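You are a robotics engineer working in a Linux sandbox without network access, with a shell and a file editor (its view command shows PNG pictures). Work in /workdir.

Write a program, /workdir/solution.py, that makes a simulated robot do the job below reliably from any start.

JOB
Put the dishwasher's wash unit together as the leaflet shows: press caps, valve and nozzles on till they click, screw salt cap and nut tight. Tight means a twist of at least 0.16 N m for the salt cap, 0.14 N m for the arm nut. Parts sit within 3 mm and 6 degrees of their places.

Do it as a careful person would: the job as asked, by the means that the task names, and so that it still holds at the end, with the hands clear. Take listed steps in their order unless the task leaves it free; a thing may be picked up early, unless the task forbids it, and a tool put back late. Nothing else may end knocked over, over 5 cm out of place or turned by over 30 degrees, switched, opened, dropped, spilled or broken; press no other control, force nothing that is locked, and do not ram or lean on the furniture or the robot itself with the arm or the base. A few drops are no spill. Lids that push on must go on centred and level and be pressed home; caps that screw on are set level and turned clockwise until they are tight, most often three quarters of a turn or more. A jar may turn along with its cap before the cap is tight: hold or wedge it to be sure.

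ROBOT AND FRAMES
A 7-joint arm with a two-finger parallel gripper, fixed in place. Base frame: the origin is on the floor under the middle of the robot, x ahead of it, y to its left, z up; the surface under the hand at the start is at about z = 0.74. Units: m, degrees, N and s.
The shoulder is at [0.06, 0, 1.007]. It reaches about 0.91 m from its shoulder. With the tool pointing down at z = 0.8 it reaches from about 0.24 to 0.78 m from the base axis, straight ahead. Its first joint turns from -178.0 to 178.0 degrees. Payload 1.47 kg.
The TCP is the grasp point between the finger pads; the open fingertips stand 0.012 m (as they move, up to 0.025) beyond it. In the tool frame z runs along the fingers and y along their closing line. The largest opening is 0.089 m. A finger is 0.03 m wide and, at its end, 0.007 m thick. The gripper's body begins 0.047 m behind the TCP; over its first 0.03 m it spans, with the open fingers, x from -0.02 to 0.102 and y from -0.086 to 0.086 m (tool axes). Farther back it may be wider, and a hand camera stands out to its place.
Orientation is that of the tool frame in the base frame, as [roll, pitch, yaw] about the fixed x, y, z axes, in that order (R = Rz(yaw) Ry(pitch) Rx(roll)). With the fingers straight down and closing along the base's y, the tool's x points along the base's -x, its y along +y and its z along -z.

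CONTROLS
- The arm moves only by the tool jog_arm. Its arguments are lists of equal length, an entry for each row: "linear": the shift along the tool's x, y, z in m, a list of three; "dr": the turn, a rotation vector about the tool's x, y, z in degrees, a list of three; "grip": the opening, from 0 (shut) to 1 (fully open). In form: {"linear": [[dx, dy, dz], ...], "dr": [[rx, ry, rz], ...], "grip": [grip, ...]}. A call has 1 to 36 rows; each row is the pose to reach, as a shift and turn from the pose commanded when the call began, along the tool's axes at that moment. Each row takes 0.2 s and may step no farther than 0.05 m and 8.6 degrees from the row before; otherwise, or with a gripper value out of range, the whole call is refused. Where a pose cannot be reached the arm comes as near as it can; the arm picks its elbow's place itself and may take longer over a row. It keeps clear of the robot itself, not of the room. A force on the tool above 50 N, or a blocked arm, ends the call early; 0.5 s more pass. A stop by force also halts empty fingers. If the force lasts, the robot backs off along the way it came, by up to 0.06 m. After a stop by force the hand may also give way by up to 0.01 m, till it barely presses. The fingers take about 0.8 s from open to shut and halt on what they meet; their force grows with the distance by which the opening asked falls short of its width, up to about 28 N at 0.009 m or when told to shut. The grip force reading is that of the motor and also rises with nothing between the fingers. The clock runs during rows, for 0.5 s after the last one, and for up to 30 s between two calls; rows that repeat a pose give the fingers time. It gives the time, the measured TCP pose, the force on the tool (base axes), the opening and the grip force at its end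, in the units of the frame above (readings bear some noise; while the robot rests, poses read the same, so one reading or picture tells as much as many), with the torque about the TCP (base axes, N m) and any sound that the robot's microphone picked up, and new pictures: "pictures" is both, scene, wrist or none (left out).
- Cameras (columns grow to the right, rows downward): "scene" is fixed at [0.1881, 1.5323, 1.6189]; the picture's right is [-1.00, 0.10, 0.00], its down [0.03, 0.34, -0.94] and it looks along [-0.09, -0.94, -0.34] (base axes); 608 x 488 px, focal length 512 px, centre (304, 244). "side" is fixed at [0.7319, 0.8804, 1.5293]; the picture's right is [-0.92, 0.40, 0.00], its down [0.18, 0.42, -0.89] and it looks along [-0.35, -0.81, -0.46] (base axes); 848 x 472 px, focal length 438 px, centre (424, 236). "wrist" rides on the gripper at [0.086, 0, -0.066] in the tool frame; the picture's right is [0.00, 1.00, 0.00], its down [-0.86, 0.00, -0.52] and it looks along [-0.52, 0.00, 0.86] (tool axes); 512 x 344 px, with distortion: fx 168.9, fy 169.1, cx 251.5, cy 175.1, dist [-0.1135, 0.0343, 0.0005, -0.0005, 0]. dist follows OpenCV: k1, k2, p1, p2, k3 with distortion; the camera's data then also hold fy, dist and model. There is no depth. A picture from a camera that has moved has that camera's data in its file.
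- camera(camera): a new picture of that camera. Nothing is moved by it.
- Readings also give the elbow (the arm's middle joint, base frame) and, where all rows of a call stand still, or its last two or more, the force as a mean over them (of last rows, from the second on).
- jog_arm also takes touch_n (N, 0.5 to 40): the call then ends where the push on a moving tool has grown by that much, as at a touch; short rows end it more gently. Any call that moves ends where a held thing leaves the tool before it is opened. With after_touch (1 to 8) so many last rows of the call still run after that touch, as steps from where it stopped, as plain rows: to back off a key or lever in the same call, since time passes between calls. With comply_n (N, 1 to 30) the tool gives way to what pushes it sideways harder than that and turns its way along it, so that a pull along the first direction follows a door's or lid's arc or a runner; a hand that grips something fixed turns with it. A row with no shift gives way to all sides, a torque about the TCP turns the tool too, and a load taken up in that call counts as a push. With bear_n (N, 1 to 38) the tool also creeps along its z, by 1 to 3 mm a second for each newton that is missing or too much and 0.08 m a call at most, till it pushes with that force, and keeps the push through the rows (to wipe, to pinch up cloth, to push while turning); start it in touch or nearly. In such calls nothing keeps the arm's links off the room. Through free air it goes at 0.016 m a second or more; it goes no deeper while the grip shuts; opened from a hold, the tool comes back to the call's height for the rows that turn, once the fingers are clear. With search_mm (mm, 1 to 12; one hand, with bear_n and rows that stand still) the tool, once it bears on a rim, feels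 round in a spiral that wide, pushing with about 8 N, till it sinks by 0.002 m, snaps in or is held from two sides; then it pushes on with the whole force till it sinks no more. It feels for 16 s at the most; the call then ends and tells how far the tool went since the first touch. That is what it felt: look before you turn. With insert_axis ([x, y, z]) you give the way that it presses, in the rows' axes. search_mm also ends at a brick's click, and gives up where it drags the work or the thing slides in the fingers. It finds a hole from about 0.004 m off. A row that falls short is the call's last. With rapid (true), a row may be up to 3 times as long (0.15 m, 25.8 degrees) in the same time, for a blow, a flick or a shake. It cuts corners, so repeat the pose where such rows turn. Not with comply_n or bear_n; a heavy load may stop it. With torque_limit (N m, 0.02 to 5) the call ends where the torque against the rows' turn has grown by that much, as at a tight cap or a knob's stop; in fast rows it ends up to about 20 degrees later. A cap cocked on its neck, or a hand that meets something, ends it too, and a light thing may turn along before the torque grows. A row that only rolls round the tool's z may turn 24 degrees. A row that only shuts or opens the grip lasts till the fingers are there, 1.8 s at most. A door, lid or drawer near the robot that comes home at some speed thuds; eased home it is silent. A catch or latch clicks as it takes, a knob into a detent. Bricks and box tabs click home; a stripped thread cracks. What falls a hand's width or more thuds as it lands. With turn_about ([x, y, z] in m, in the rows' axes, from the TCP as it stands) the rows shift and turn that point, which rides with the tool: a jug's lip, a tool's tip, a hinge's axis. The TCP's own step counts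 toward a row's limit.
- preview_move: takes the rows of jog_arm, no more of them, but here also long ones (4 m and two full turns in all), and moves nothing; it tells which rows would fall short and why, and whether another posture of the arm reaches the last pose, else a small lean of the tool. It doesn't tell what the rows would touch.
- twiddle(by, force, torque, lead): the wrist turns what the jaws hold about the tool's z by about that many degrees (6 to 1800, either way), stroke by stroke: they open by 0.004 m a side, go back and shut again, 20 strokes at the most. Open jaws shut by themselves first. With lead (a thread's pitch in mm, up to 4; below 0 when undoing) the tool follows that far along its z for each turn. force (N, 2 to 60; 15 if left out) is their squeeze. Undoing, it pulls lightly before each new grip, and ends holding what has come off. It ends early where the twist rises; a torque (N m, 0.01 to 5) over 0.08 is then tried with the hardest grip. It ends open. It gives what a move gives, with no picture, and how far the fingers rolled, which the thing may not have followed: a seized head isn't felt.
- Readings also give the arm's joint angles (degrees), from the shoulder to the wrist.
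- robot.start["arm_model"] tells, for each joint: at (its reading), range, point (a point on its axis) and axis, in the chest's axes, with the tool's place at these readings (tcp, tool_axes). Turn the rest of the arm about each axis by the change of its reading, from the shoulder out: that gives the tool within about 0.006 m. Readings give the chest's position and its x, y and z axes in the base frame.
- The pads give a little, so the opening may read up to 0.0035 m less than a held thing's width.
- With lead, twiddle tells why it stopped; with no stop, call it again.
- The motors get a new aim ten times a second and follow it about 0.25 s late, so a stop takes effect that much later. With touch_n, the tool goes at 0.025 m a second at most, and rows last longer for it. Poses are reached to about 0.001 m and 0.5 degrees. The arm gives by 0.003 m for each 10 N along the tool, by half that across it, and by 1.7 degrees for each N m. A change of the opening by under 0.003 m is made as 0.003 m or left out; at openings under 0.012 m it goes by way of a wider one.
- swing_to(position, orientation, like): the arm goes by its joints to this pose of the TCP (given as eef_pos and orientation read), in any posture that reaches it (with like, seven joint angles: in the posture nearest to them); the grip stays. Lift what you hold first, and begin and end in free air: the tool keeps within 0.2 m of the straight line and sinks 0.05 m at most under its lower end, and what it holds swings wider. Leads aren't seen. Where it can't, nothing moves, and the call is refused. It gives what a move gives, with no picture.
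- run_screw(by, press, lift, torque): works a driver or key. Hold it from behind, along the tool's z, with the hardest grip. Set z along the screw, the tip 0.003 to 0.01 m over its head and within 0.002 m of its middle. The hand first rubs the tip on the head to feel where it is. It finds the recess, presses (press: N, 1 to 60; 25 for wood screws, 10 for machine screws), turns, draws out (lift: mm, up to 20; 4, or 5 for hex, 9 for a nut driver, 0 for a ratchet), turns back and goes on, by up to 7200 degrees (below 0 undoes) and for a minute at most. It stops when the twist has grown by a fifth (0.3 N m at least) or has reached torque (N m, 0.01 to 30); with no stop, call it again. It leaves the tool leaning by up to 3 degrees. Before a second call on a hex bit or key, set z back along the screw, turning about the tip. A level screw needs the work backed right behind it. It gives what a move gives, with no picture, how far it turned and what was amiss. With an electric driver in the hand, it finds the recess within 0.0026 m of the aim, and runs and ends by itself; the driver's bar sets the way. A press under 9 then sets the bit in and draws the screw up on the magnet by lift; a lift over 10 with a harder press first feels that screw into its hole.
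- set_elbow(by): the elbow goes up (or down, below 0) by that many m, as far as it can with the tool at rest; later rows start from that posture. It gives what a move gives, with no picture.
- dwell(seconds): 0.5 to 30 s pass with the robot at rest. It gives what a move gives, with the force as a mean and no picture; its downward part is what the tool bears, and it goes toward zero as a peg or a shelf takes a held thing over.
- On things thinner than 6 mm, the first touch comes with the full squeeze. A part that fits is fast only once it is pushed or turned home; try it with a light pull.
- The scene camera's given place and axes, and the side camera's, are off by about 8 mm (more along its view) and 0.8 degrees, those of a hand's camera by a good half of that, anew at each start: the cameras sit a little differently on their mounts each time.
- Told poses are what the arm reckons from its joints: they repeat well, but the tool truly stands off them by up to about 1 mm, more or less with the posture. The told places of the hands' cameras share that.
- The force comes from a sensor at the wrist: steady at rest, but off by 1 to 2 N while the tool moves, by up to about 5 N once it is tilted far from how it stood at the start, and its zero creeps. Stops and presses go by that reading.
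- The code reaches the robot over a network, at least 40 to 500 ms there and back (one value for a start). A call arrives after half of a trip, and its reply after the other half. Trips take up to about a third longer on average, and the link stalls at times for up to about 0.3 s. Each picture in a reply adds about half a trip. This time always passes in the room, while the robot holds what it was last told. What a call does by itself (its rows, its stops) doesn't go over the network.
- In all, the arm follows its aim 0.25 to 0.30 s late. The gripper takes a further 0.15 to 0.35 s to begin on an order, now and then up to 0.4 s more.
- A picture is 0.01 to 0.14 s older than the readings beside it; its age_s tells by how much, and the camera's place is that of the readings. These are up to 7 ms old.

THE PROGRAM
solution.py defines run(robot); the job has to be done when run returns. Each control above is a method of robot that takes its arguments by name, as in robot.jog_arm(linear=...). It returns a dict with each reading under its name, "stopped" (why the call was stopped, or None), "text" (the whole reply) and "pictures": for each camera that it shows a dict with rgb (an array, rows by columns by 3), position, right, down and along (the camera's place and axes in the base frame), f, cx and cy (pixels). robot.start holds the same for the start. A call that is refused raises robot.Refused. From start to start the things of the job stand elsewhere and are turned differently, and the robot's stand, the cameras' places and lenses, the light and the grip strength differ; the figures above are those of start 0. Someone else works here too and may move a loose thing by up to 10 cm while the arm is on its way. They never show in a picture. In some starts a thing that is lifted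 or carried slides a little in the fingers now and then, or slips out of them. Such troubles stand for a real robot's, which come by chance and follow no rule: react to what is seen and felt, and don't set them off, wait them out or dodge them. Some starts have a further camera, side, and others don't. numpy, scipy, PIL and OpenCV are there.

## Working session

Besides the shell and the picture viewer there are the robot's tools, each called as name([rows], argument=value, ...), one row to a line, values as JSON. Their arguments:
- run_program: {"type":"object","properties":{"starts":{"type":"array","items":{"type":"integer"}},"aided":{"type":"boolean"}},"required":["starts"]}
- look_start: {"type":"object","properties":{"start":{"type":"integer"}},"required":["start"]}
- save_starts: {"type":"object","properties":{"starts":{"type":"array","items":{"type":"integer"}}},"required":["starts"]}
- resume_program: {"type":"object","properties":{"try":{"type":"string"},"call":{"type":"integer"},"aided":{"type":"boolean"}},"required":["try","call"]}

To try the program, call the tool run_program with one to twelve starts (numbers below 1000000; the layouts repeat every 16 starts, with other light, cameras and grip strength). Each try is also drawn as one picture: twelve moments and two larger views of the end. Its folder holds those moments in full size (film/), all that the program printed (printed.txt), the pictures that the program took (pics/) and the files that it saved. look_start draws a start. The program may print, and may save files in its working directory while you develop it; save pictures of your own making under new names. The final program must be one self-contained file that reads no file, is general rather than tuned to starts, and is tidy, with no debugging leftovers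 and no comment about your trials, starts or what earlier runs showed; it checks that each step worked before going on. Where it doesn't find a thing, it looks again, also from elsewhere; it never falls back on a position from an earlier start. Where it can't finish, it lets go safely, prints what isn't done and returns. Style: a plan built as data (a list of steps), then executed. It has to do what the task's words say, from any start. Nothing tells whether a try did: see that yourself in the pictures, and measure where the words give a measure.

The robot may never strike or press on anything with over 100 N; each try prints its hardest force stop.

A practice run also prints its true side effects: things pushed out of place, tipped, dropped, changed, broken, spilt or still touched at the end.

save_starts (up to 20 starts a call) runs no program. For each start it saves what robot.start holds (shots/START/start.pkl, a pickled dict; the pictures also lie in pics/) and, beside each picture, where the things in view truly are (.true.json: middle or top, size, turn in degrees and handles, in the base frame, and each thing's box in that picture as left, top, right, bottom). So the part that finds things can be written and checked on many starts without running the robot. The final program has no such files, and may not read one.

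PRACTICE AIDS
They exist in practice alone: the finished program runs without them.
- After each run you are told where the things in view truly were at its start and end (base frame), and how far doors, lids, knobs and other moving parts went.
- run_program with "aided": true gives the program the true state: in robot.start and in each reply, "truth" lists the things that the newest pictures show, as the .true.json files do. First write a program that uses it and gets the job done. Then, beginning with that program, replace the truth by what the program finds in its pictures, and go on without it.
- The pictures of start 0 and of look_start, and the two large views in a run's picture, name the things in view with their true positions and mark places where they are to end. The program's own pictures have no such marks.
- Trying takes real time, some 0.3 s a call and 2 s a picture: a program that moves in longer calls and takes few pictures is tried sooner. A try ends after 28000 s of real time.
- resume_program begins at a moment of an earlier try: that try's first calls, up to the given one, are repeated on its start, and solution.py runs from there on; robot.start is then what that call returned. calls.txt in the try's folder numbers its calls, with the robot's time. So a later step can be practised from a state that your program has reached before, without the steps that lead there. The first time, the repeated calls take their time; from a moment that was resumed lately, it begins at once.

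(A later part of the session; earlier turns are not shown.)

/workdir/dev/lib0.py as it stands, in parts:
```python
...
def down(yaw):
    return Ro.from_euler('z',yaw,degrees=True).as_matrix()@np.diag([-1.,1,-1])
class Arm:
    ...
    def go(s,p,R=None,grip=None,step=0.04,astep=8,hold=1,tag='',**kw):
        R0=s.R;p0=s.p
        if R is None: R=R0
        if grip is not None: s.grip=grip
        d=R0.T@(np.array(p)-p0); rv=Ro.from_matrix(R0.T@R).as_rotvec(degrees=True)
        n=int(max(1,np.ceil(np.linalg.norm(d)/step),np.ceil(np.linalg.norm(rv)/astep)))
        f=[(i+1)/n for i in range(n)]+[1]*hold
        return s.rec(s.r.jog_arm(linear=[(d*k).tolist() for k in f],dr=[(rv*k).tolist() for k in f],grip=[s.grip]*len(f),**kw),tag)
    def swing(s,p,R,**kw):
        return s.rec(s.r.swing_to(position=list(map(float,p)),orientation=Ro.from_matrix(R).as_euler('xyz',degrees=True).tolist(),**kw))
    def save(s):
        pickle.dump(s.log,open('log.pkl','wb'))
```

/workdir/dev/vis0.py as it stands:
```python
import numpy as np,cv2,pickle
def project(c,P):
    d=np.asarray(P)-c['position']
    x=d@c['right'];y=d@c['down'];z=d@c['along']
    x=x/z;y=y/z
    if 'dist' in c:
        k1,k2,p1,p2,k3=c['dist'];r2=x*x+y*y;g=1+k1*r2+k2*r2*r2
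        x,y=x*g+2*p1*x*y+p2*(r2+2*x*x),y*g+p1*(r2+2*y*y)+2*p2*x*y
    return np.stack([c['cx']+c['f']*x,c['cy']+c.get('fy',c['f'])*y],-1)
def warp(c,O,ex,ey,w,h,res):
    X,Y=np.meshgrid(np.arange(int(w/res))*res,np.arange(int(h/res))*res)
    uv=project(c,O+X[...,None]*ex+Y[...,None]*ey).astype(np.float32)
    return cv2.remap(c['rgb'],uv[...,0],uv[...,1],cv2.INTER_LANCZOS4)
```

View /workdir/pics/a.png

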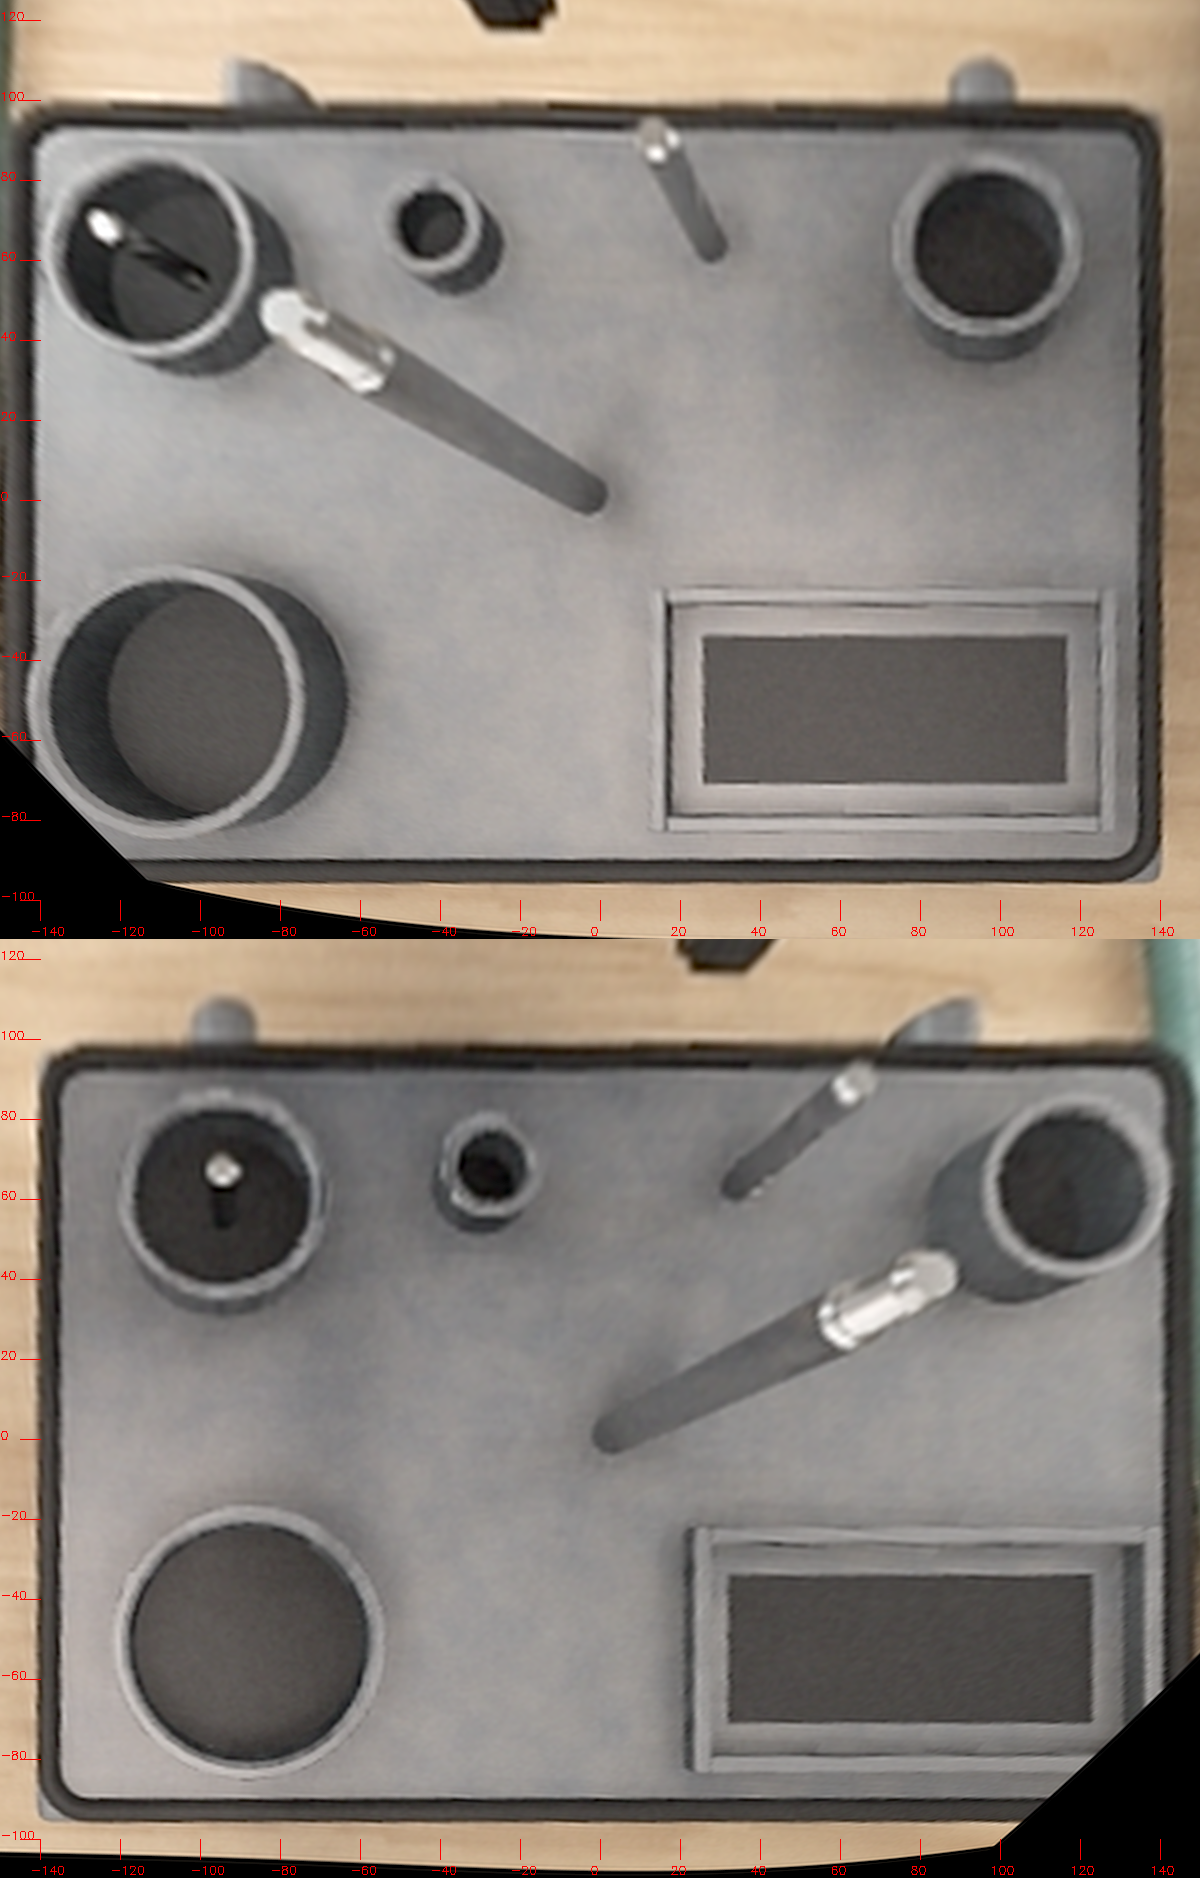

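```bash
cd /workdir; cat > dev/fitbase.py <<'E'
import sys;sys.path.insert(0,'dev')
from vis0 import *
from scipy.spatial.transform import Rotation as Ro
from scipy.optimize import least_squares
np.set_printoptions(precision=2,suppress=True,linewidth=160)
L=pickle.load(open(sys.argv[1],'rb'))
C=[l['pictures']['wrist'] for l in L if l['tag'].startswith('base')]
for c in C:
    c['R']=np.column_stack([c['right'],c['down'],c['along']]);c['g']=cv2.GaussianBlur(cv2.cvtColor(c['rgb'],7).astype(np.float32),(0,0),.5)
G=dict(bx=508,by=-147.65,ba=92, m0=5,m1=0,m2=0,m3=.5,m4=.9,m5=.7,du=0,dv=0,
 dx=-95,dy=55,dz=794,dri=20,dro=23.5, vx=-35,vy=62,vz=792,vri=8,vro=11.5, sx=97,sy=55,sz=798,sri=17,sro=20.5,
 fx=-88,fy=-50,fz=795,fri=27.5,fro=31, rx=75,ry=-52,rz=780,rw=44,rh=18, gx=0,gy=0,gz=782,gw=137,gh=92, qz=784,qw=55,qh=29,qwi=51.5,qhi=25.5,
 px=0,py=0,pr=4.5,tx=32,ty=62,tr=3.5)
names=list(G)
def cam(c,g,e=None):
    R=c['R']@Ro.from_rotvec([g['m0']*1e-3,g['m1']*1e-3,g['m2']*1e-3]).as_matrix()
    p=c['position']+c['R']@[g['m3'],g['m4'],g['m5']]*1e-3
    if e is not None: R=Ro.from_rotvec(e[:3]*1e-3).as_matrix()@R;p=p+e[3:]*1e-3
    return dict(c,right=R[:,0],down=R[:,1],along=R[:,2],position=p,cx=c['cx']+g['du'],cy=c['cy']+g['dv'])
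def pts(g,c):
    a=np.radians(g['ba']);Rb=np.array([[np.cos(a),-np.sin(a),0],[np.sin(a),np.cos(a),0],[0,0,1]]);t=np.array([g['bx'],g['by'],0])
    eye=Rb.T@(c['position']*1e3-t)
    P=[];N=[];S=[];K=[]
    def add(p,n,s,k): P.append(p);N.append(n+0*p);S.extend([s]*len(p));K.extend([k]*len(p))
    an=np.linspace(0,2*np.pi,40,endpoint=False);u=np.c_[np.cos(an),np.sin(an),0*an]
    for k in 'dvsf':
        add([g[k+'x'],g[k+'y'],g[k+'z']]+u*g[k+'ri'],u,1,k+'i')
        add([g[k+'x'],g[k+'y'],g[k+'z']]+u*g[k+'ro'],u,-1,k+'o')
    def rect(x,y,z,w,h,s,k,n=12,m=.9):
        q=np.linspace(-m,m,n)
        for sg in (1,-1):
            add(np.c_[x+sg*w+0*q,y+q*h,z+0*q],np.array([sg,0,0]),s,k);add(np.c_[x+q*w,y+sg*h+0*q,z+0*q],np.array([0,sg,0]),s,k)
    rect(g['rx'],g['ry'],g['rz'],g['rw'],g['rh'],1,'r')
    rect(g['gx'],g['gy'],g['gz'],g['gw'],g['gh'],0,'g',30)
    for k,z0,z1 in (('p',790,835),('t',788,808)):
        d=np.array([g[k+'x'],g[k+'y'],0])-eye;d[2]=0;d/=np.linalg.norm(d);n=np.array([-d[1],d[0],0])
        for sg in (1,-1): add(np.c_[np.zeros((10,2)),np.linspace(z0,z1,10)]+[g[k+'x'],g[k+'y'],0]+sg*n*g[k+'r'],sg*n,1,k)
    P=np.vstack(P);N=np.vstack(N)
    return (P@Rb.T+t)*1e-3,N@Rb.T,np.array(S),np.array(K)
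def measure(c,P,N,S,K,w):
    T=np.cross(N,[0,0,1.]);T[(K=='p')|(K=='t')]=[0,0,1]
    uv=project(c,P);t=project(c,P+T*1e-4)-uv;t/=np.linalg.norm(t,axis=1)[:,None];n=np.c_[t[:,1],-t[:,0]]
    n*=np.sign(((project(c,P+N*1e-4)-uv)*n).sum(1))[:,None]
    s=np.arange(-w-2,w+2.01,.25);q=(uv[:,None]+s[None,:,None]*n[:,None]).astype(np.float32)
    pr=sum(cv2.remap(c['g'],q[...,0]+np.float32(k*t[:,:1]),q[...,1]+np.float32(k*t[:,1:]),cv2.INTER_CUBIC) for k in (-1,0,1))/3
    d=(np.roll(pr,-2,1)-np.roll(pr,2,1))*S[:,None]
    r=S==0
    d[r]=((np.roll(pr,-8,1)+np.roll(pr,8,1))/2-(np.roll(pr,-2,1)+pr+np.roll(pr,2,1))/3)[r]
    d[:,:8]=0;d[:,-8:]=0
    i=d.argmax(1).clip(1,len(s)-2);j=np.arange(len(i));a,b,e=d[j,i-1],d[j,i],d[j,i+1]
    off=s[i]+.25*.5*(a-e)/(a-2*b+e-1e-9)
    ok=(b>8)&(abs(off)<w-.2)&(uv[:,0]>5)&(uv[:,0]<506)&(uv[:,1]>5)&(uv[:,1]<205)&((P-c['position'])@c['along']>.04)
    return ok,(uv+n*off[:,None])[ok],n[ok]
def fit(free,ws,perview=False):
    global G
    for w in ws:
        Ms=[]
        for c in C:
            cc=cam(c,G);Ms.append(measure(cc,*pts(G,cc),w))
        def res(x):
            g=dict(G,**dict(zip(free,x)));out=[]
            for i,(c,(ok,q,n)) in enumerate(zip(C,Ms)):
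                cc=cam(c,g,x[len(free)+6*i:len(free)+6*i+6] if perview else None);out.append(((project(cc,pts(g,cc)[0][ok])-q)*n).sum(1))
            return np.r_[np.concatenate(out),x[len(free):]*.5]
        s=least_squares(res,np.r_[[G[k] for k in free],np.zeros(6*len(C)*perview)],loss='cauchy',f_scale=.3,max_nfev=12)
        G.update(zip(free,s.x));print(w,len(s.fun),np.median(abs(s.fun)))
    print({k:round(float(v),2) for k,v in G.items()})
    if perview: print(s.x[len(free):].reshape(-1,6))
    Kk=np.concatenate([pts(G,cam(c,G))[3][m[0]] for c,m in zip(C,Ms)])
    print({k:(int((Kk==k).sum()),round(float(np.median(abs(s.fun[:len(Kk)][Kk==k]))),2)) for k in set(Kk.tolist())})
geo=[k for k in names if k not in('du','dv','gx','gy','qz','qw','qh','qwi','qhi')]
fit([k for k in geo if k[0]!='m'],(4,3,2))
fit(geo,(2,1.5,1.5))
fit(geo+['du','dv'],(1.5,1.5))
fit(geo+['du','dv'],(1.5,),True)
ims=[]
for c in (C[8],C[9]):
    cc=cam(c,G);im=cv2.resize(c['rgb'][:220,:,::-1],None,fx=3,fy=3,interpolation=2)
    for u,v in project(cc,pts(G,cc)[0]): cv2.circle(im,(int(u*3+1.5),int(v*3+1.5)),1,(0,0,255),-1)
    ims.append(im)
cv2.imwrite('pics/a.png',np.vstack(ims))
E
time python dev/fitbase.py runs/004_start96/log.pkl
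```

```text
4 3677 0.36906535854275657
3 4499 0.23323922914664694
2 4478 0.22217661144280287
{'bx': 508.6, 'by': -147.8, 'ba': 92.0, 'm0': 5.0, 'm1': 0.0, 'm2': 0.0, 'm3': 0.5, 'm4': 0.9, 'm5': 0.7, 'du': 0.0, 'dv': 0.0, 'dx': -94.07, 'dy': 52.17, 'dz': 790.08, 'dri': 20.58, 'dro': 23.59, 'vx': -32.04, 'vy': 60.17, 'vz': 787.69, 'vri': 8.35, 'vro': 11.47, 'sx': 96.0, 'sy': 52.24, 'sz': 792.93, 'sri': 16.9, 'sro': 20.56, 'fx': -88.01, 'fy': -49.86, 'fz': 792.03, 'fri': 27.3, 'fro': 30.51, 'rx': 72.0, 'ry': -51.83, 'rz': 780.23, 'rw': 43.96, 'rh': 17.97, 'gx': 0.0, 'gy': 0.0, 'gz': 777.18, 'gw': 138.76, 'gh': 93.59, 'qz': 784.0, 'qw': 55.0, 'qh': 29.0, 'qwi': 51.5, 'qhi': 25.5, 'px': -0.43, 'py': 0.21, 'pr': 4.9, 'tx': 30.11, 'ty': 60.26, 'tr': 3.96}
{'fi': (292, 0.29), 'r': (336, 0.12), 'g': (884, 0.22), 'p': (136, 0.21), 'fo': (259, 0.26), 'di': (414, 0.28), 'do': (396, 0.28), 'vi': (440, 0.21), 'vo': (367, 0.2), 'si': (413, 0.2), 'so': (392, 0.27), 't': (149, 0.13)}
2 4474 0.20946962918331055
1.5 4280 0.20981111392881202
1.5 4208 0.21033536310765402
{'bx': 508.67, 'by': -147.9, 'ba': 91.94, 'm0': 3.52, 'm1': -0.18, 'm2': 0.93, 'm3': 0.67, 'm4': -18.08, 'm5': 31.34, 'du': 0.0, 'dv': 0.0, 'dx': -94.13, 'dy': 52.14, 'dz': 754.13, 'dri': 20.56, 'dro': 23.55, 'vx': -32.15, 'vy': 60.14, 'vz': 751.78, 'vri': 8.35, 'vro': 11.51, 'sx': 95.98, 'sy': 52.22, 'sz': 756.84, 'sri': 16.87, 'sro': 20.57, 'fx': -88.03, 'fy': -49.86, 'fz': 756.04, 'fri': 27.25, 'fro': 30.5, 'rx': 72.0, 'ry': -51.84, 'rz': 744.08, 'rw': 43.98, 'rh': 17.97, 'gx': 0.0, 'gy': 0.0, 'gz': 741.57, 'gw': 138.64, 'gh': 93.51, 'qz': 784.0, 'qw': 55.0, 'qh': 29.0, 'qwi': 51.5, 'qhi': 25.5, 'px': -0.3, 'py': 0.12, 'pr': 4.91, 'tx': 29.46, 'ty': 59.42, 'tr': 3.81}
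{'fi': (285, 0.24), 'r': (335, 0.11), 'g': (875, 0.22), 'p': (69, 0.33), 'fo': (254, 0.22), 'di': (396, 0.24), 'do': (391, 0.27), 'vi': (432, 0.19), 'vo': (363, 0.21), 'si': (409, 0.19), 'so': (391, 0.23), 't': (8, 0.14)}
1.5 4214 0.2025945036322951
1.5 4211 0.20442757972105421
{'bx': 508.71, 'by': -147.87, 'ba': 91.93, 'm0': 6.53, 'm1': -0.44, 'm2': 1.02, 'm3': 0.43, 'm4': -22.48, 'm5': 38.37, 'du': -0.25, 'dv': -0.75, 'dx': -94.13, 'dy': 52.16, 'dz': 746.21, 'dri': 20.56, 'dro': 23.58, 'vx': -32.16, 'vy': 60.17, 'vz': 743.84, 'vri': 8.34, 'vro': 11.5, 'sx': 95.91, 'sy': 52.25, 'sz': 748.99, 'sri': 16.87, 'sro': 20.57, 'fx': -88.02, 'fy': -49.88, 'fz': 748.09, 'fri': 27.27, 'fro': 30.51, 'rx': 72.03, 'ry': -51.8, 'rz': 736.2, 'rw': 43.99, 'rh': 17.97, 'gx': 0.0, 'gy': 0.0, 'gz': 733.62, 'gw': 138.66, 'gh': 93.57, 'qz': 784.0, 'qw': 55.0, 'qh': 29.0, 'qwi': 51.5, 'qhi': 25.5, 'px': -0.44, 'py': 0.11, 'pr': 4.95, 'tx': 29.31, 'ty': 58.97, 'tr': 3.65}
{'fi': (282, 0.21), 'r': (335, 0.12), 'g': (880, 0.25), 'p': (53, 0.36), 'fo': (255, 0.21), 'di': (404, 0.23), 'do': (392, 0.26), 'vi': (431, 0.17), 'vo': (363, 0.21), 'si': (410, 0.17), 'so': (392, 0.23), 't': (14, 0.53)}
1.5 4278 0.1650015880711726
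{'bx': 508.77, 'by': -147.91, 'ba': 91.92, 'm0': 4.75, 'm1': -0.43, 'm2': 1.63, 'm3': 0.3, 'm4': -28.94, 'm5': 49.65, 'du': -0.33, 'dv': -0.06, 'dx': -94.16, 'dy': 52.14, 'dz': 732.71, 'dri': 20.54, 'dro': 23.55, 'vx': -32.17, 'vy': 60.14, 'vz': 730.33, 'vri': 8.34, 'vro': 11.49, 'sx': 96.08, 'sy': 52.28, 'sz': 735.38, 'sri': 16.92, 'sro': 20.59, 'fx': -88.12, 'fy': -49.83, 'fz': 734.51, 'fri': 27.3, 'fro': 30.49, 'rx': 72.09, 'ry': -51.82, 'rz': 722.44, 'rw': 44.03, 'rh': 17.98, 'gx': 0.0, 'gy': 0.0, 'gz': 719.74, 'gw': 138.88, 'gh': 93.59, 'qz': 784.0, 'qw': 55.0, 'qh': 29.0, 'qwi': 51.5, 'qhi': 25.5, 'px': -0.35, 'py': 0.26, 'pr': 4.91, 'tx': 29.48, 'ty': 59.29, 'tr': 3.86}
[[-1.21  0.42  0.24 -0.14  0.52 -0.43]
 [ 0.17 -0.32  0.64  0.28 -0.04 -0.11]
 [ 0.24 -0.09 -0.46  0.1  -0.17 -0.12]
 [ 0.06  0.14 -0.54  0.04 -0.    0.29]
 [-0.14  0.11 -0.3  -0.15 -0.17  0.15]
 [-0.33  0.09  1.01  0.19 -0.07  0.03]
 [-0.35 -0.07  0.5   0.19  0.11  0.18]
 [ 0.08 -0.12 -0.2   0.12  0.22  0.22]
 [-0.2  -2.32 -0.02 -0.29  0.09 -0.19]
 [-0.06 -0.38  0.14 -0.04 -0.23 -0.11]
 [-0.04 -2.21  0.15 -0.34 -0.08  0.01]]
{'fi': (282, 0.18), 'r': (335, 0.08), 'g': (882, 0.2), 'p': (51, 0.5), 'fo': (254, 0.17), 'di': (405, 0.18), 'do': (392, 0.18), 'vi': (431, 0.15), 'vo': (363, 0.16), 'si': (411, 0.15), 'so': (392, 0.22), 't': (14, 0.27)}
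real	0m18.237s
user	0m26.051s
sys	0m0.176s
```

```bash
cd /workdir
cat > dev/o2.py <<'E'
import sys;sys.path.insert(0,'dev')
from vis0 import *
from scipy.spatial.transform import Rotation as Ro
L=pickle.load(open('runs/004_start96/log.pkl','rb'))
C=[l['pictures']['wrist'] for l in L]
for c in C:
    R0=np.column_stack([c['right'],c['down'],c['along']]);R=R0@Ro.from_rotvec([.0035,-.0002,.0009]).as_matrix()
    c['right'],c['down'],c['along']=R.T;c['position']=c['position']+R0@[.00067,.0009,.0007]
parts=[('fine',.33,.218,.776),('coarse',.341,.133,.790),('rotor',.423,.236,.769),('float',.435,.078,.764),('strainer',.662,-.522,.766),('tower',.511,-.464,.786),('ring',.47,-.535,.754),('cover',.434,.156,.775),('valve',.361,.065,.77),('fcap',.518,.097,.759),('salt',.545,-.54,.775),('nut',.41,-.54,.762),('nozzle',.399,-.476,.762),('sieve',.531,.22,.766)]
ims=[]
for n,x,y,z in parts:
    p=np.array([x,y,z]);uv=[project(c,p) for c in C]
    ok=[i for i,c in enumerate(C) if 20<uv[i][0]<490 and 15<uv[i][1]<190 and (p-c['position'])@c['along']>0]
    d=[np.linalg.norm(p-C[i]['position']) for i in ok]
    i=ok[np.argmin(d)]
    im=warp(C[i],p+[-.0375,.0375,0],np.array([1,0,0]),np.array([0,-1,0]),.075,.075,.00025)
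    im=(255*(im/255.)**.7).astype(np.uint8)[:,:,::-1].copy()
    for k in range(-30,31,5): cv2.line(im,(150+k*4,290 if k%10 else 283),(150+k*4,299),(0,0,255))
    cv2.putText(im,n+str(((C[i]['position']-p)*1000).round()),(2,12),0,.45,(0,0,255));ims.append(im)
ims.append(ims[0]*0)
c=C[14]
arm=warp(c,np.array([.445-.125,-.385+.025,.758]),np.array([1,0,0]),np.array([0,-1,0]),.25,.05,.25/1500)[:,:1500,::-1].copy()
arm2=warp(C[10],np.array([.445-.125,-.385+.025,.758]),np.array([1,0,0]),np.array([0,-1,0]),.25,.05,.25/1500)[:,:1500,::-1].copy()
for k in range(-120,121,10): cv2.line(arm,(750+k*6,280),(750+k*6,299),(0,0,255))
print(c['position'],C[10]['position'])
cv2.imwrite('pics/a.png',np.vstack([np.hstack(ims[i*5:i*5+5]) for i in range(3)]+[arm,arm2]))
E
python dev/o2.py
```

```text
[ 0.4388321  -0.4696659   0.88457083] [ 0.49736946 -0.14867294  0.95476633]
```

View /workdir/pics/a.png

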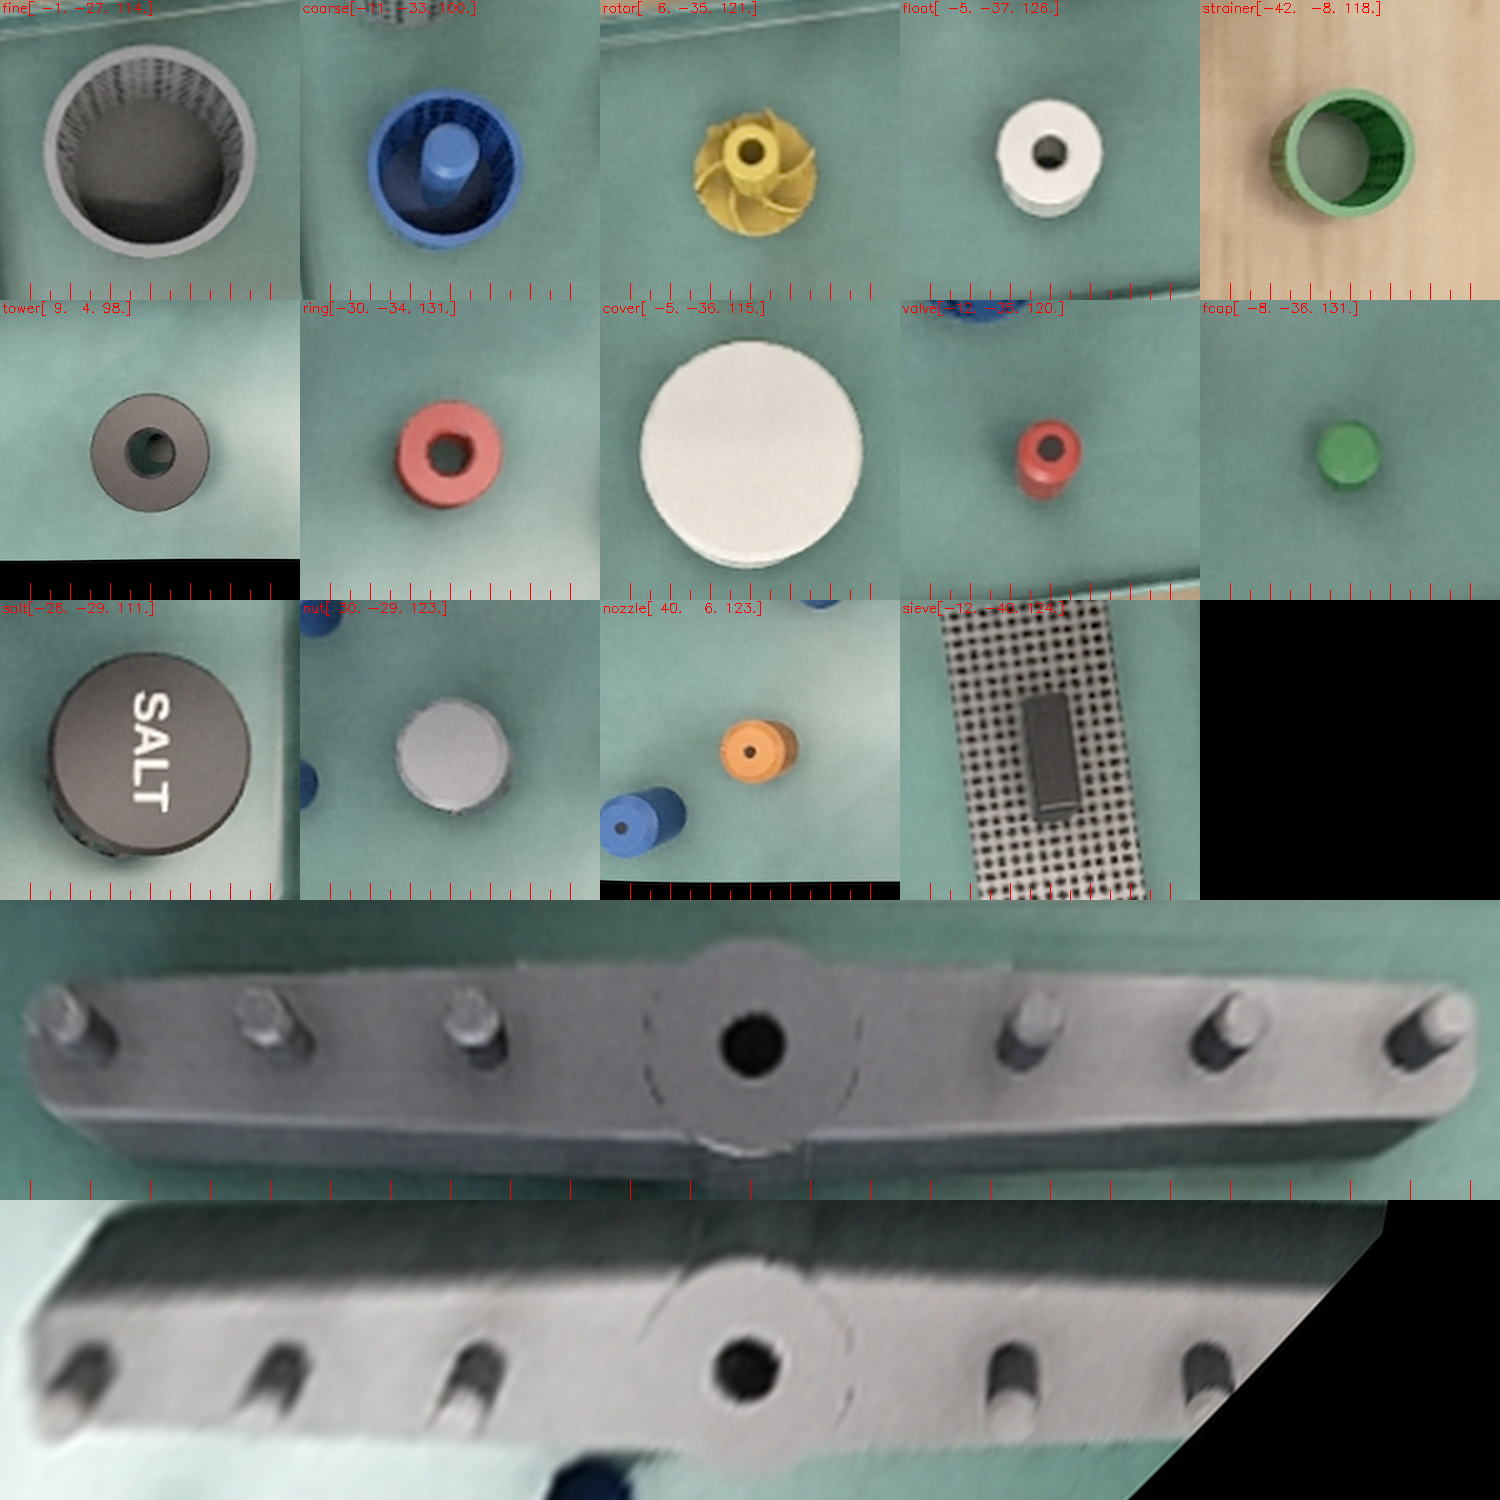

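```bash
cd /workdir
cat dev/lib0.py > solution.py; cat >> solution.py <<'E'
def run(robot):
    a=Arm(robot)
    f=open('out.txt','w')
    a.swing([.5,.0,1.0],down(180),like=[0,0,0,110,0,70,0])
    cp=np.array([.5,0,1.]);cR=down(180)
    def rep(o,tag):
        a.last=o
        print(tag,'t',o['time'],'err',((a.p-cp)*1000).round(1),Ro.from_matrix(a.R@cR.T).as_rotvec(degrees=True).round(2),o['wrist_force'],o.get('mean force'),o['grip_width'],o['grip_force'],o['stopped'],file=f)
    rep(a.last,'swing')
    def mv(d,n=1,hold=0,grip=1,**kw):
        nonlocal cp
        dl=cR.T@np.array(d)*1e-3
        fr=[(i+1)/n for i in range(n)]+[1]*hold
        o=robot.jog_arm(linear=[(dl*k).tolist() for k in fr],dr=[[0,0,0]]*len(fr),grip=[grip]*len(fr),**kw)
        cp=cp+np.array(d)*1e-3
        rep(o,f'{d} {n} {hold} {kw}');return o
    mv([0,0,0]);mv([0,0,0],1,3);rep(robot.dwell(seconds=1),'dwell')
    mv([.5,0,0]);mv([.5,0,0]);mv([0,.5,0]);mv([0,-.3,0]);mv([2,0,0]);mv([0,0,0]);mv([0,0,-10],2);mv([0,0,-10],2);mv([0,0,-10],2,3);mv([0,0,0])
    mv([-30,-100,0],4);mv([0,0,0]);mv([0,0,-50],4,grip=0);mv([0,0,0],1,3,grip=0);mv([0,0,-10],2,grip=0,touch_n=3);mv([0,0,-10],5,grip=0,touch_n=3)
    mv([0,0,-75],4,grip=0)
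    o=mv([0,0,-30],15,grip=0,touch_n=3);print(o['text'],file=f)
    mv([0,0,0],1,2,grip=0);mv([0,0,1],1,2,grip=0);mv([0,0,1],1,2,grip=0);mv([0,0,1],1,2,grip=0)
    o=mv([0,0,0],10,grip=0,bear_n=10);print(o['text'],file=f)
    mv([0,0,0],1,2,grip=0);mv([0,0,10],1,2,grip=0)
    o=mv([0,0,0],3,grip=0,bear_n=15,search_mm=3);print(o['text'],file=f)
    mv([0,0,0],1,2,grip=0);mv([0,0,100],4,2,grip=0)
    print(robot.preview_move(linear=[[.35,0,0]],dr=[[0,0,0]],grip=[1]),file=f)
    f.close()
E
```

```text
(no output)
```

run_program(starts=[96])

```text
start 96: the program ran to its end; ended at 63 s after 33 calls; force stops 0; side effects: none; picture: runs/005_start96/film.png
truly, at the start (base frame, m): wash unit base middle [0.498, -0.148, 0.8], turned 92.0 degrees; fine filter middle [0.33, 0.218, 0.76], turned -82.0 degrees; coarse filter middle [0.341, 0.133, 0.767], turned -82.0 degrees; sump sieve middle [0.531, 0.22, 0.755], turned -82.0 degrees; drain rotor middle [0.423, 0.236, 0.756], turned -82.0 degrees; float middle [0.435, 0.078, 0.754], turned -82.0 degrees; salt strainer middle [0.662, -0.522, 0.753], turned 114.0 degrees; feed tower middle [0.511, -0.464, 0.765], turned 85.0 degrees; bearing ring middle [0.47, -0.535, 0.749], turned -90.0 degrees; bare spray arm middle [0.445, -0.385, 0.755], turned 0.0 degrees; drain cover middle [0.434, 0.156, 0.759], turned -82.0 degrees; check valve middle [0.361, 0.065, 0.757], turned -82.0 degrees; float cap middle [0.518, 0.097, 0.751], turned -82.0 degrees; salt cap middle [0.545, -0.54, 0.759], turned -90.0 degrees; arm nut middle [0.41, -0.54, 0.753], turned -90.0 degrees; nozzle middle [0.399, -0.476, 0.753], turned 31.0 degrees
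truly, at the end (base frame, m): wash unit base middle [0.498, -0.148, 0.8], turned 92.0 degrees; fine filter middle [0.33, 0.218, 0.76], turned -82.0 degrees; coarse filter middle [0.341, 0.133, 0.767], turned -82.0 degrees; sump sieve middle [0.531, 0.22, 0.755], turned -82.0 degrees; drain rotor middle [0.423, 0.236, 0.756], turned -82.0 degrees; float middle [0.435, 0.078, 0.754], turned -82.0 degrees; salt strainer middle [0.662, -0.522, 0.753], turned 114.0 degrees; feed tower middle [0.511, -0.464, 0.765], turned 85.0 degrees; bearing ring middle [0.47, -0.535, 0.749], turned -90.0 degrees; bare spray arm middle [0.445, -0.385, 0.755], turned 0.0 degrees; drain cover middle [0.434, 0.156, 0.759], turned -82.0 degrees; check valve middle [0.361, 0.065, 0.757], turned -82.0 degrees; float cap middle [0.518, 0.097, 0.751], turned -82.0 degrees; salt cap middle [0.545, -0.54, 0.759], turned -90.0 degrees; arm nut middle [0.41, -0.54, 0.753], turned -90.0 degrees; nozzle middle [0.399, -0.476, 0.753], turned 31.0 degrees
```

```bash
cd /workdir; cat runs/005_start96/out.txt | grep -v -E "^chest|^elbow|^joint"
```

```text
swing t 4.0 err [-0.1  0.4  0. ] [ 0.2 -0.   0. ] [0.2, 0.1, 0.4] None 0.0888 0.1 None
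[0, 0, 0] 1 0 {} t 4.9 err [-0.1  0.3  0.1] [ 0.2 -0.  -0.1] [0.2, 0.2, 0.4] [0.17, 0.13, 0.42] 0.0888 0.0 None
[0, 0, 0] 1 3 {} t 6.4 err [-0.1  0.3  0.1] [ 0.2 -0.  -0.1] [0.1, 0.2, 0.4] [0.17, 0.15, 0.43] 0.0888 0.1 None
dwell t 8.1 err [-0.1  0.3  0.1] [ 0.2 -0.  -0.1] [0.3, 0.1, 0.5] [0.19, 0.13, 0.45] 0.0888 0.1 None
[0.5, 0, 0] 1 0 {} t 9.0 err [-0.6  0.3  0.1] [ 0.2 -0.  -0.1] [0.2, 0.1, 0.5] None 0.0888 0.0 None
[0.5, 0, 0] 1 0 {} t 9.9 err [ 0.  -0.2 -0.2] [ 0.2 -0.  -0.1] [0.0, 0.1, 0.1] None 0.0888 0.0 None
[0, 0.5, 0] 1 0 {} t 10.8 err [-0.1 -0.7 -0.2] [ 0.2 -0.  -0.1] [0.1, 0.1, 0.1] None 0.0888 0.1 None
[0, -0.3, 0] 1 0 {} t 11.7 err [-0.1 -0.4 -0.2] [ 0.2 -0.  -0.1] [0.1, 0.2, 0.1] None 0.0888 0.1 None
[2, 0, 0] 1 0 {} t 12.6 err [ 0.  -0.5  0. ] [ 0.2 -0.  -0.1] [0.1, 0.2, 0.2] None 0.0888 0.0 None
[0, 0, 0] 1 0 {} t 13.5 err [ 0.  -0.4  0.1] [ 0.2 -0.  -0.1] [-0.1, 0.1, 0.2] [-0.04, 0.12, 0.23] 0.0888 0.0 None
[0, 0, -10] 2 0 {} t 14.6 err [0.3 0.5 0. ] [ 0.2 -0.  -0.1] [0.5, -0.1, 0.2] None 0.0888 0.1 None
[0, 0, -10] 2 0 {} t 15.7 err [ 0.1  0.1 -0.4] [ 0.2 -0.  -0.1] [0.2, 0.1, 0.6] None 0.0888 0.1 None
[0, 0, -10] 2 3 {} t 17.4 err [ 0.1  0.3 -0.4] [ 0.2 -0.  -0.1] [0.3, 0.0, 0.5] [0.43, 0.06, 0.34] 0.0888 0.1 None
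[0, 0, 0] 1 0 {} t 18.3 err [ 0.2  0.3 -0.4] [ 0.2 -0.  -0.1] [0.3, 0.1, 0.5] [0.34, 0.03, 0.45] 0.0888 0.0 None
[-30, -100, 0] 4 0 {} t 19.8 err [-0.2 -0.1 -0.4] [ 0.3 -0.  -0.1] [0.2, 0.1, 0.2] None 0.0888 0.1 None
[0, 0, 0] 1 0 {} t 20.7 err [ 0.1 -0.1 -0.3] [ 0.2 -0.  -0.1] [0.3, 0.0, 0.2] [0.32, 0.02, 0.23] 0.0888 0.0 None
[0, 0, -50] 4 0 {} t 22.7 err [ 0.2 -0.1  0.1] [ 0.2 -0.2 -0.1] [0.2, 0.0, 0.4] None 0.0 22.3 None
[0, 0, 0] 1 3 {} t 24.2 err [ 0.2 -0.1  0.2] [ 0.2 -0.2 -0.1] [0.2, 0.0, 0.3] [0.31, -0.03, 0.36] 0.0 22.8 None
[0, 0, -10] 2 0 {'touch_n': 3} t 25.3 err [ 0.2  0.  -0.2] [ 0.2 -0.2 -0.1] [0.0, 0.0, 0.2] None 0.0 22.3 None
[0, 0, -10] 5 0 {'touch_n': 3} t 27.0 err [-0.1  0.1  0. ] [ 0.2 -0.2 -0.1] [0.0, -0.1, 0.0] None 0.0 22.8 None
[0, 0, -75] 4 0 {} t 28.5 err [-0.2  0.1  0.4] [ 0.2 -0.2 -0.1] [0.4, 0.5, 0.3] None 0.0 22.8 None
[0, 0, -30] 15 0 {'touch_n': 3} t 31.7 err [ 0.4 -0.1  9.4] [ 0.2 -0.2 -0.1] [-0.8, 0.2, 2.7] None 0.0 22.5 stopped in row 13: the force on the tool changed by as much as was asked; the commanded pose now lies on the row's line, as far along as the tool got
time: 31.7
eef_pos: [0.4734, -0.0999, 0.8044]
orientation: [-179.8, -0.2, -0.1]
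wrist_force: [-0.8, 0.2, 2.7]
wrist_torque: [-0.01, 0.09, 0.0]
grip_width: 0.0
grip_force: 22.5
stopped in row 13: the force on the tool changed by as much as was asked; the commanded pose now lies on the row's line, as far along as the tool got
[0, 0, 0] 1 2 {} t 33.0 err [ 0.3 -0.1  9.5] [ 0.2 -0.2 -0.1] [0.0, 0.0, 0.1] [0.14, -0.03, 0.11] 0.0 23.0 None
[0, 0, 1] 1 2 {} t 34.3 err [ 0.2 -0.4  9.5] [ 0.2 -0.2 -0.1] [0.3, 0.0, 0.4] [0.27, -0.03, 0.41] 0.0 22.8 None
[0, 0, 1] 1 2 {} t 35.6 err [ 0.2 -0.4  9.4] [ 0.2 -0.2 -0.1] [0.2, 0.3, 0.3] [0.16, 0.3, 0.34] 0.0 22.4 None
[0, 0, 1] 1 2 {} t 36.9 err [ 0.1 -0.2  9.5] [ 0.2 -0.2 -0.1] [0.4, 0.1, 0.1] [0.38, 0.12, 0.22] 0.0 22.1 None
[0, 0, 0] 10 0 {'bear_n': 10} t 39.6 err [ 0.8 -0.3  6.2] [ 0.1 -0.2 -0.1] [-2.7, 1.1, 10.7] [-2.34, 0.93, 9.3] 0.0 23.3 None
time: 39.6
eef_pos: [0.4738, -0.1001, 0.8042]
orientation: [-179.9, -0.2, -0.1]
wrist_force: [-2.7, 1.1, 10.7]
mean force: [-2.34, 0.93, 9.3]
wrist_torque: [-0.05, 0.29, -0.02]
grip_width: 0.0
grip_force: 23.3
[0, 0, 0] 1 2 {} t 41.0 err [ 0.8 -0.3  6.2] [ 0.1 -0.2 -0.1] [-2.7, 1.1, 10.7] [-2.73, 1.05, 10.66] 0.0 22.5 None
[0, 0, 10] 1 2 {} t 42.2 err [-0.4 -0.3  1.4] [ 0.2 -0.2 -0.1] [0.0, 0.1, 0.0] [-0.07, 0.08, 0.16] 0.0 22.6 None
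[0, 0, 0] 3 0 {'bear_n': 15, 'search_mm': 3} t 59.8 err [ 1.6 -1.  -3.6] [ 0.2 -0.1 -0.1] [-1.7, 3.8, 8.1] [-1.76, 3.25, 7.96] 0.0 22.4 None
time: 59.8
eef_pos: [0.4746, -0.1008, 0.8044]
orientation: [-179.8, -0.1, -0.1]
wrist_force: [-1.7, 3.8, 8.1]
mean force: [-1.76, 3.25, 7.96]
wrist_torque: [0.04, 0.16, -0.06]
grip_width: 0.0
grip_force: 22.4
the tool went since the first touch: [0.0012, -0.0005, -0.0001]
[0, 0, 0] 1 2 {} t 61.0 err [ 1.6 -1.  -3.6] [ 0.2 -0.1 -0.1] [-1.6, 3.8, 8.3] [-1.64, 3.75, 8.17] 0.0 22.0 None
[0, 0, 100] 4 2 {} t 63.0 err [ 0.2 -2.3 -7.8] [ 0.1 -0.1 -0.1] [0.3, 0.0, 0.1] [-0.02, 0.03, 0.37] 0.0 22.3 None
{'stopped': None, 'text': 'would fall short: row 1 (row 1: the arm is stretched; short by 0.061 m and 0.0 degrees; no clear posture reaches the last pose from here; it does with the tool turned by [0.0, -30.0, 0.0] degrees about the base axes)', 'would fall short': 'row 1 (row 1: the arm is stretched; short by 0.061 m and 0.0 degrees; no clear posture reaches the last pose from here; it does with the tool turned by [0.0, -30.0, 0.0] degrees about the base axes)', 'pictures': {}}
```

```bash
cd /workdir
cat dev/lib0.py > dev/collect.py; cat >> dev/collect.py <<'E'
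def run(robot):
    a=Arm(robot)
    T={t['name']:t for t in robot.start['truth']}
    S=np.array([.06,0])
    def az(p): return np.degrees(np.arctan2(p[1],p[0]-.06))
    def ori(p,rel=0,tilt=0): return down(az(p)+180+rel)@Ro.from_euler('y',tilt,degrees=True).as_matrix()
    def view(cam,tilt,tag,first=False):
        R=ori(cam,0,tilt);p=np.array(cam)-R@np.array([.086,0,-.066])
        if first:
            a.swing(p,R,like=[az(p),0,0,110,0,70,0])
        o=a.go(p,R,pictures='wrist',tag=tag,hold=1)
        if o['stopped'] or np.linalg.norm(a.p-p)>.003: print(tag,o['stopped'],a.p-p)
    a.go([*a.p[:2],1.1])
    B=np.array(T['wash unit base']['centre'][:2]);b=az(B)
    order=(-40,-20,0,20,40) if az(a.p)<b else (40,20,0,-20,-40)
    for i,d in enumerate(order):
        e=np.radians(b+d+5);view([.06+.55*np.cos(e),.55*np.sin(e),1.13],25,'find',i==0)
    a.go([*B,1.04],ori(B))
    for rel in (-135,-45,45,135):
        a.go([*B,.92],ori(B,rel),pictures='wrist',tag='cal')
    a.go([*B,.95],ori(B))
    t=T['bare spray arm'];y=np.radians(t['yaw']);A=np.array(t['centre'][:2])+.09*np.array([np.sin(y),-np.cos(y)])
    Bc=np.array(T['drain cover']['centre'][:2])
    for c,tag in ((A,'trayA'),(Bc,'trayB')):
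        u=(c-S)/np.linalg.norm(c-S);v=np.array([-u[1],u[0]])
        for r,s in ((-.07,-.08),(.08,-.08),(.08,.08),(-.07,.08)):
            view([*(c+u*r+v*s),.99],20,tag)
        if tag=='trayA': a.go([*(B*.9),.98],ori(B))
    a.go([*a.p[:2],1.0],pictures='wrist',tag='end',grip=.2,hold=4)
    a.log.append(dict(tag='start',**robot.start))
    a.save()
E
cp dev/collect.py solution.py
```

```text
(no output)
```

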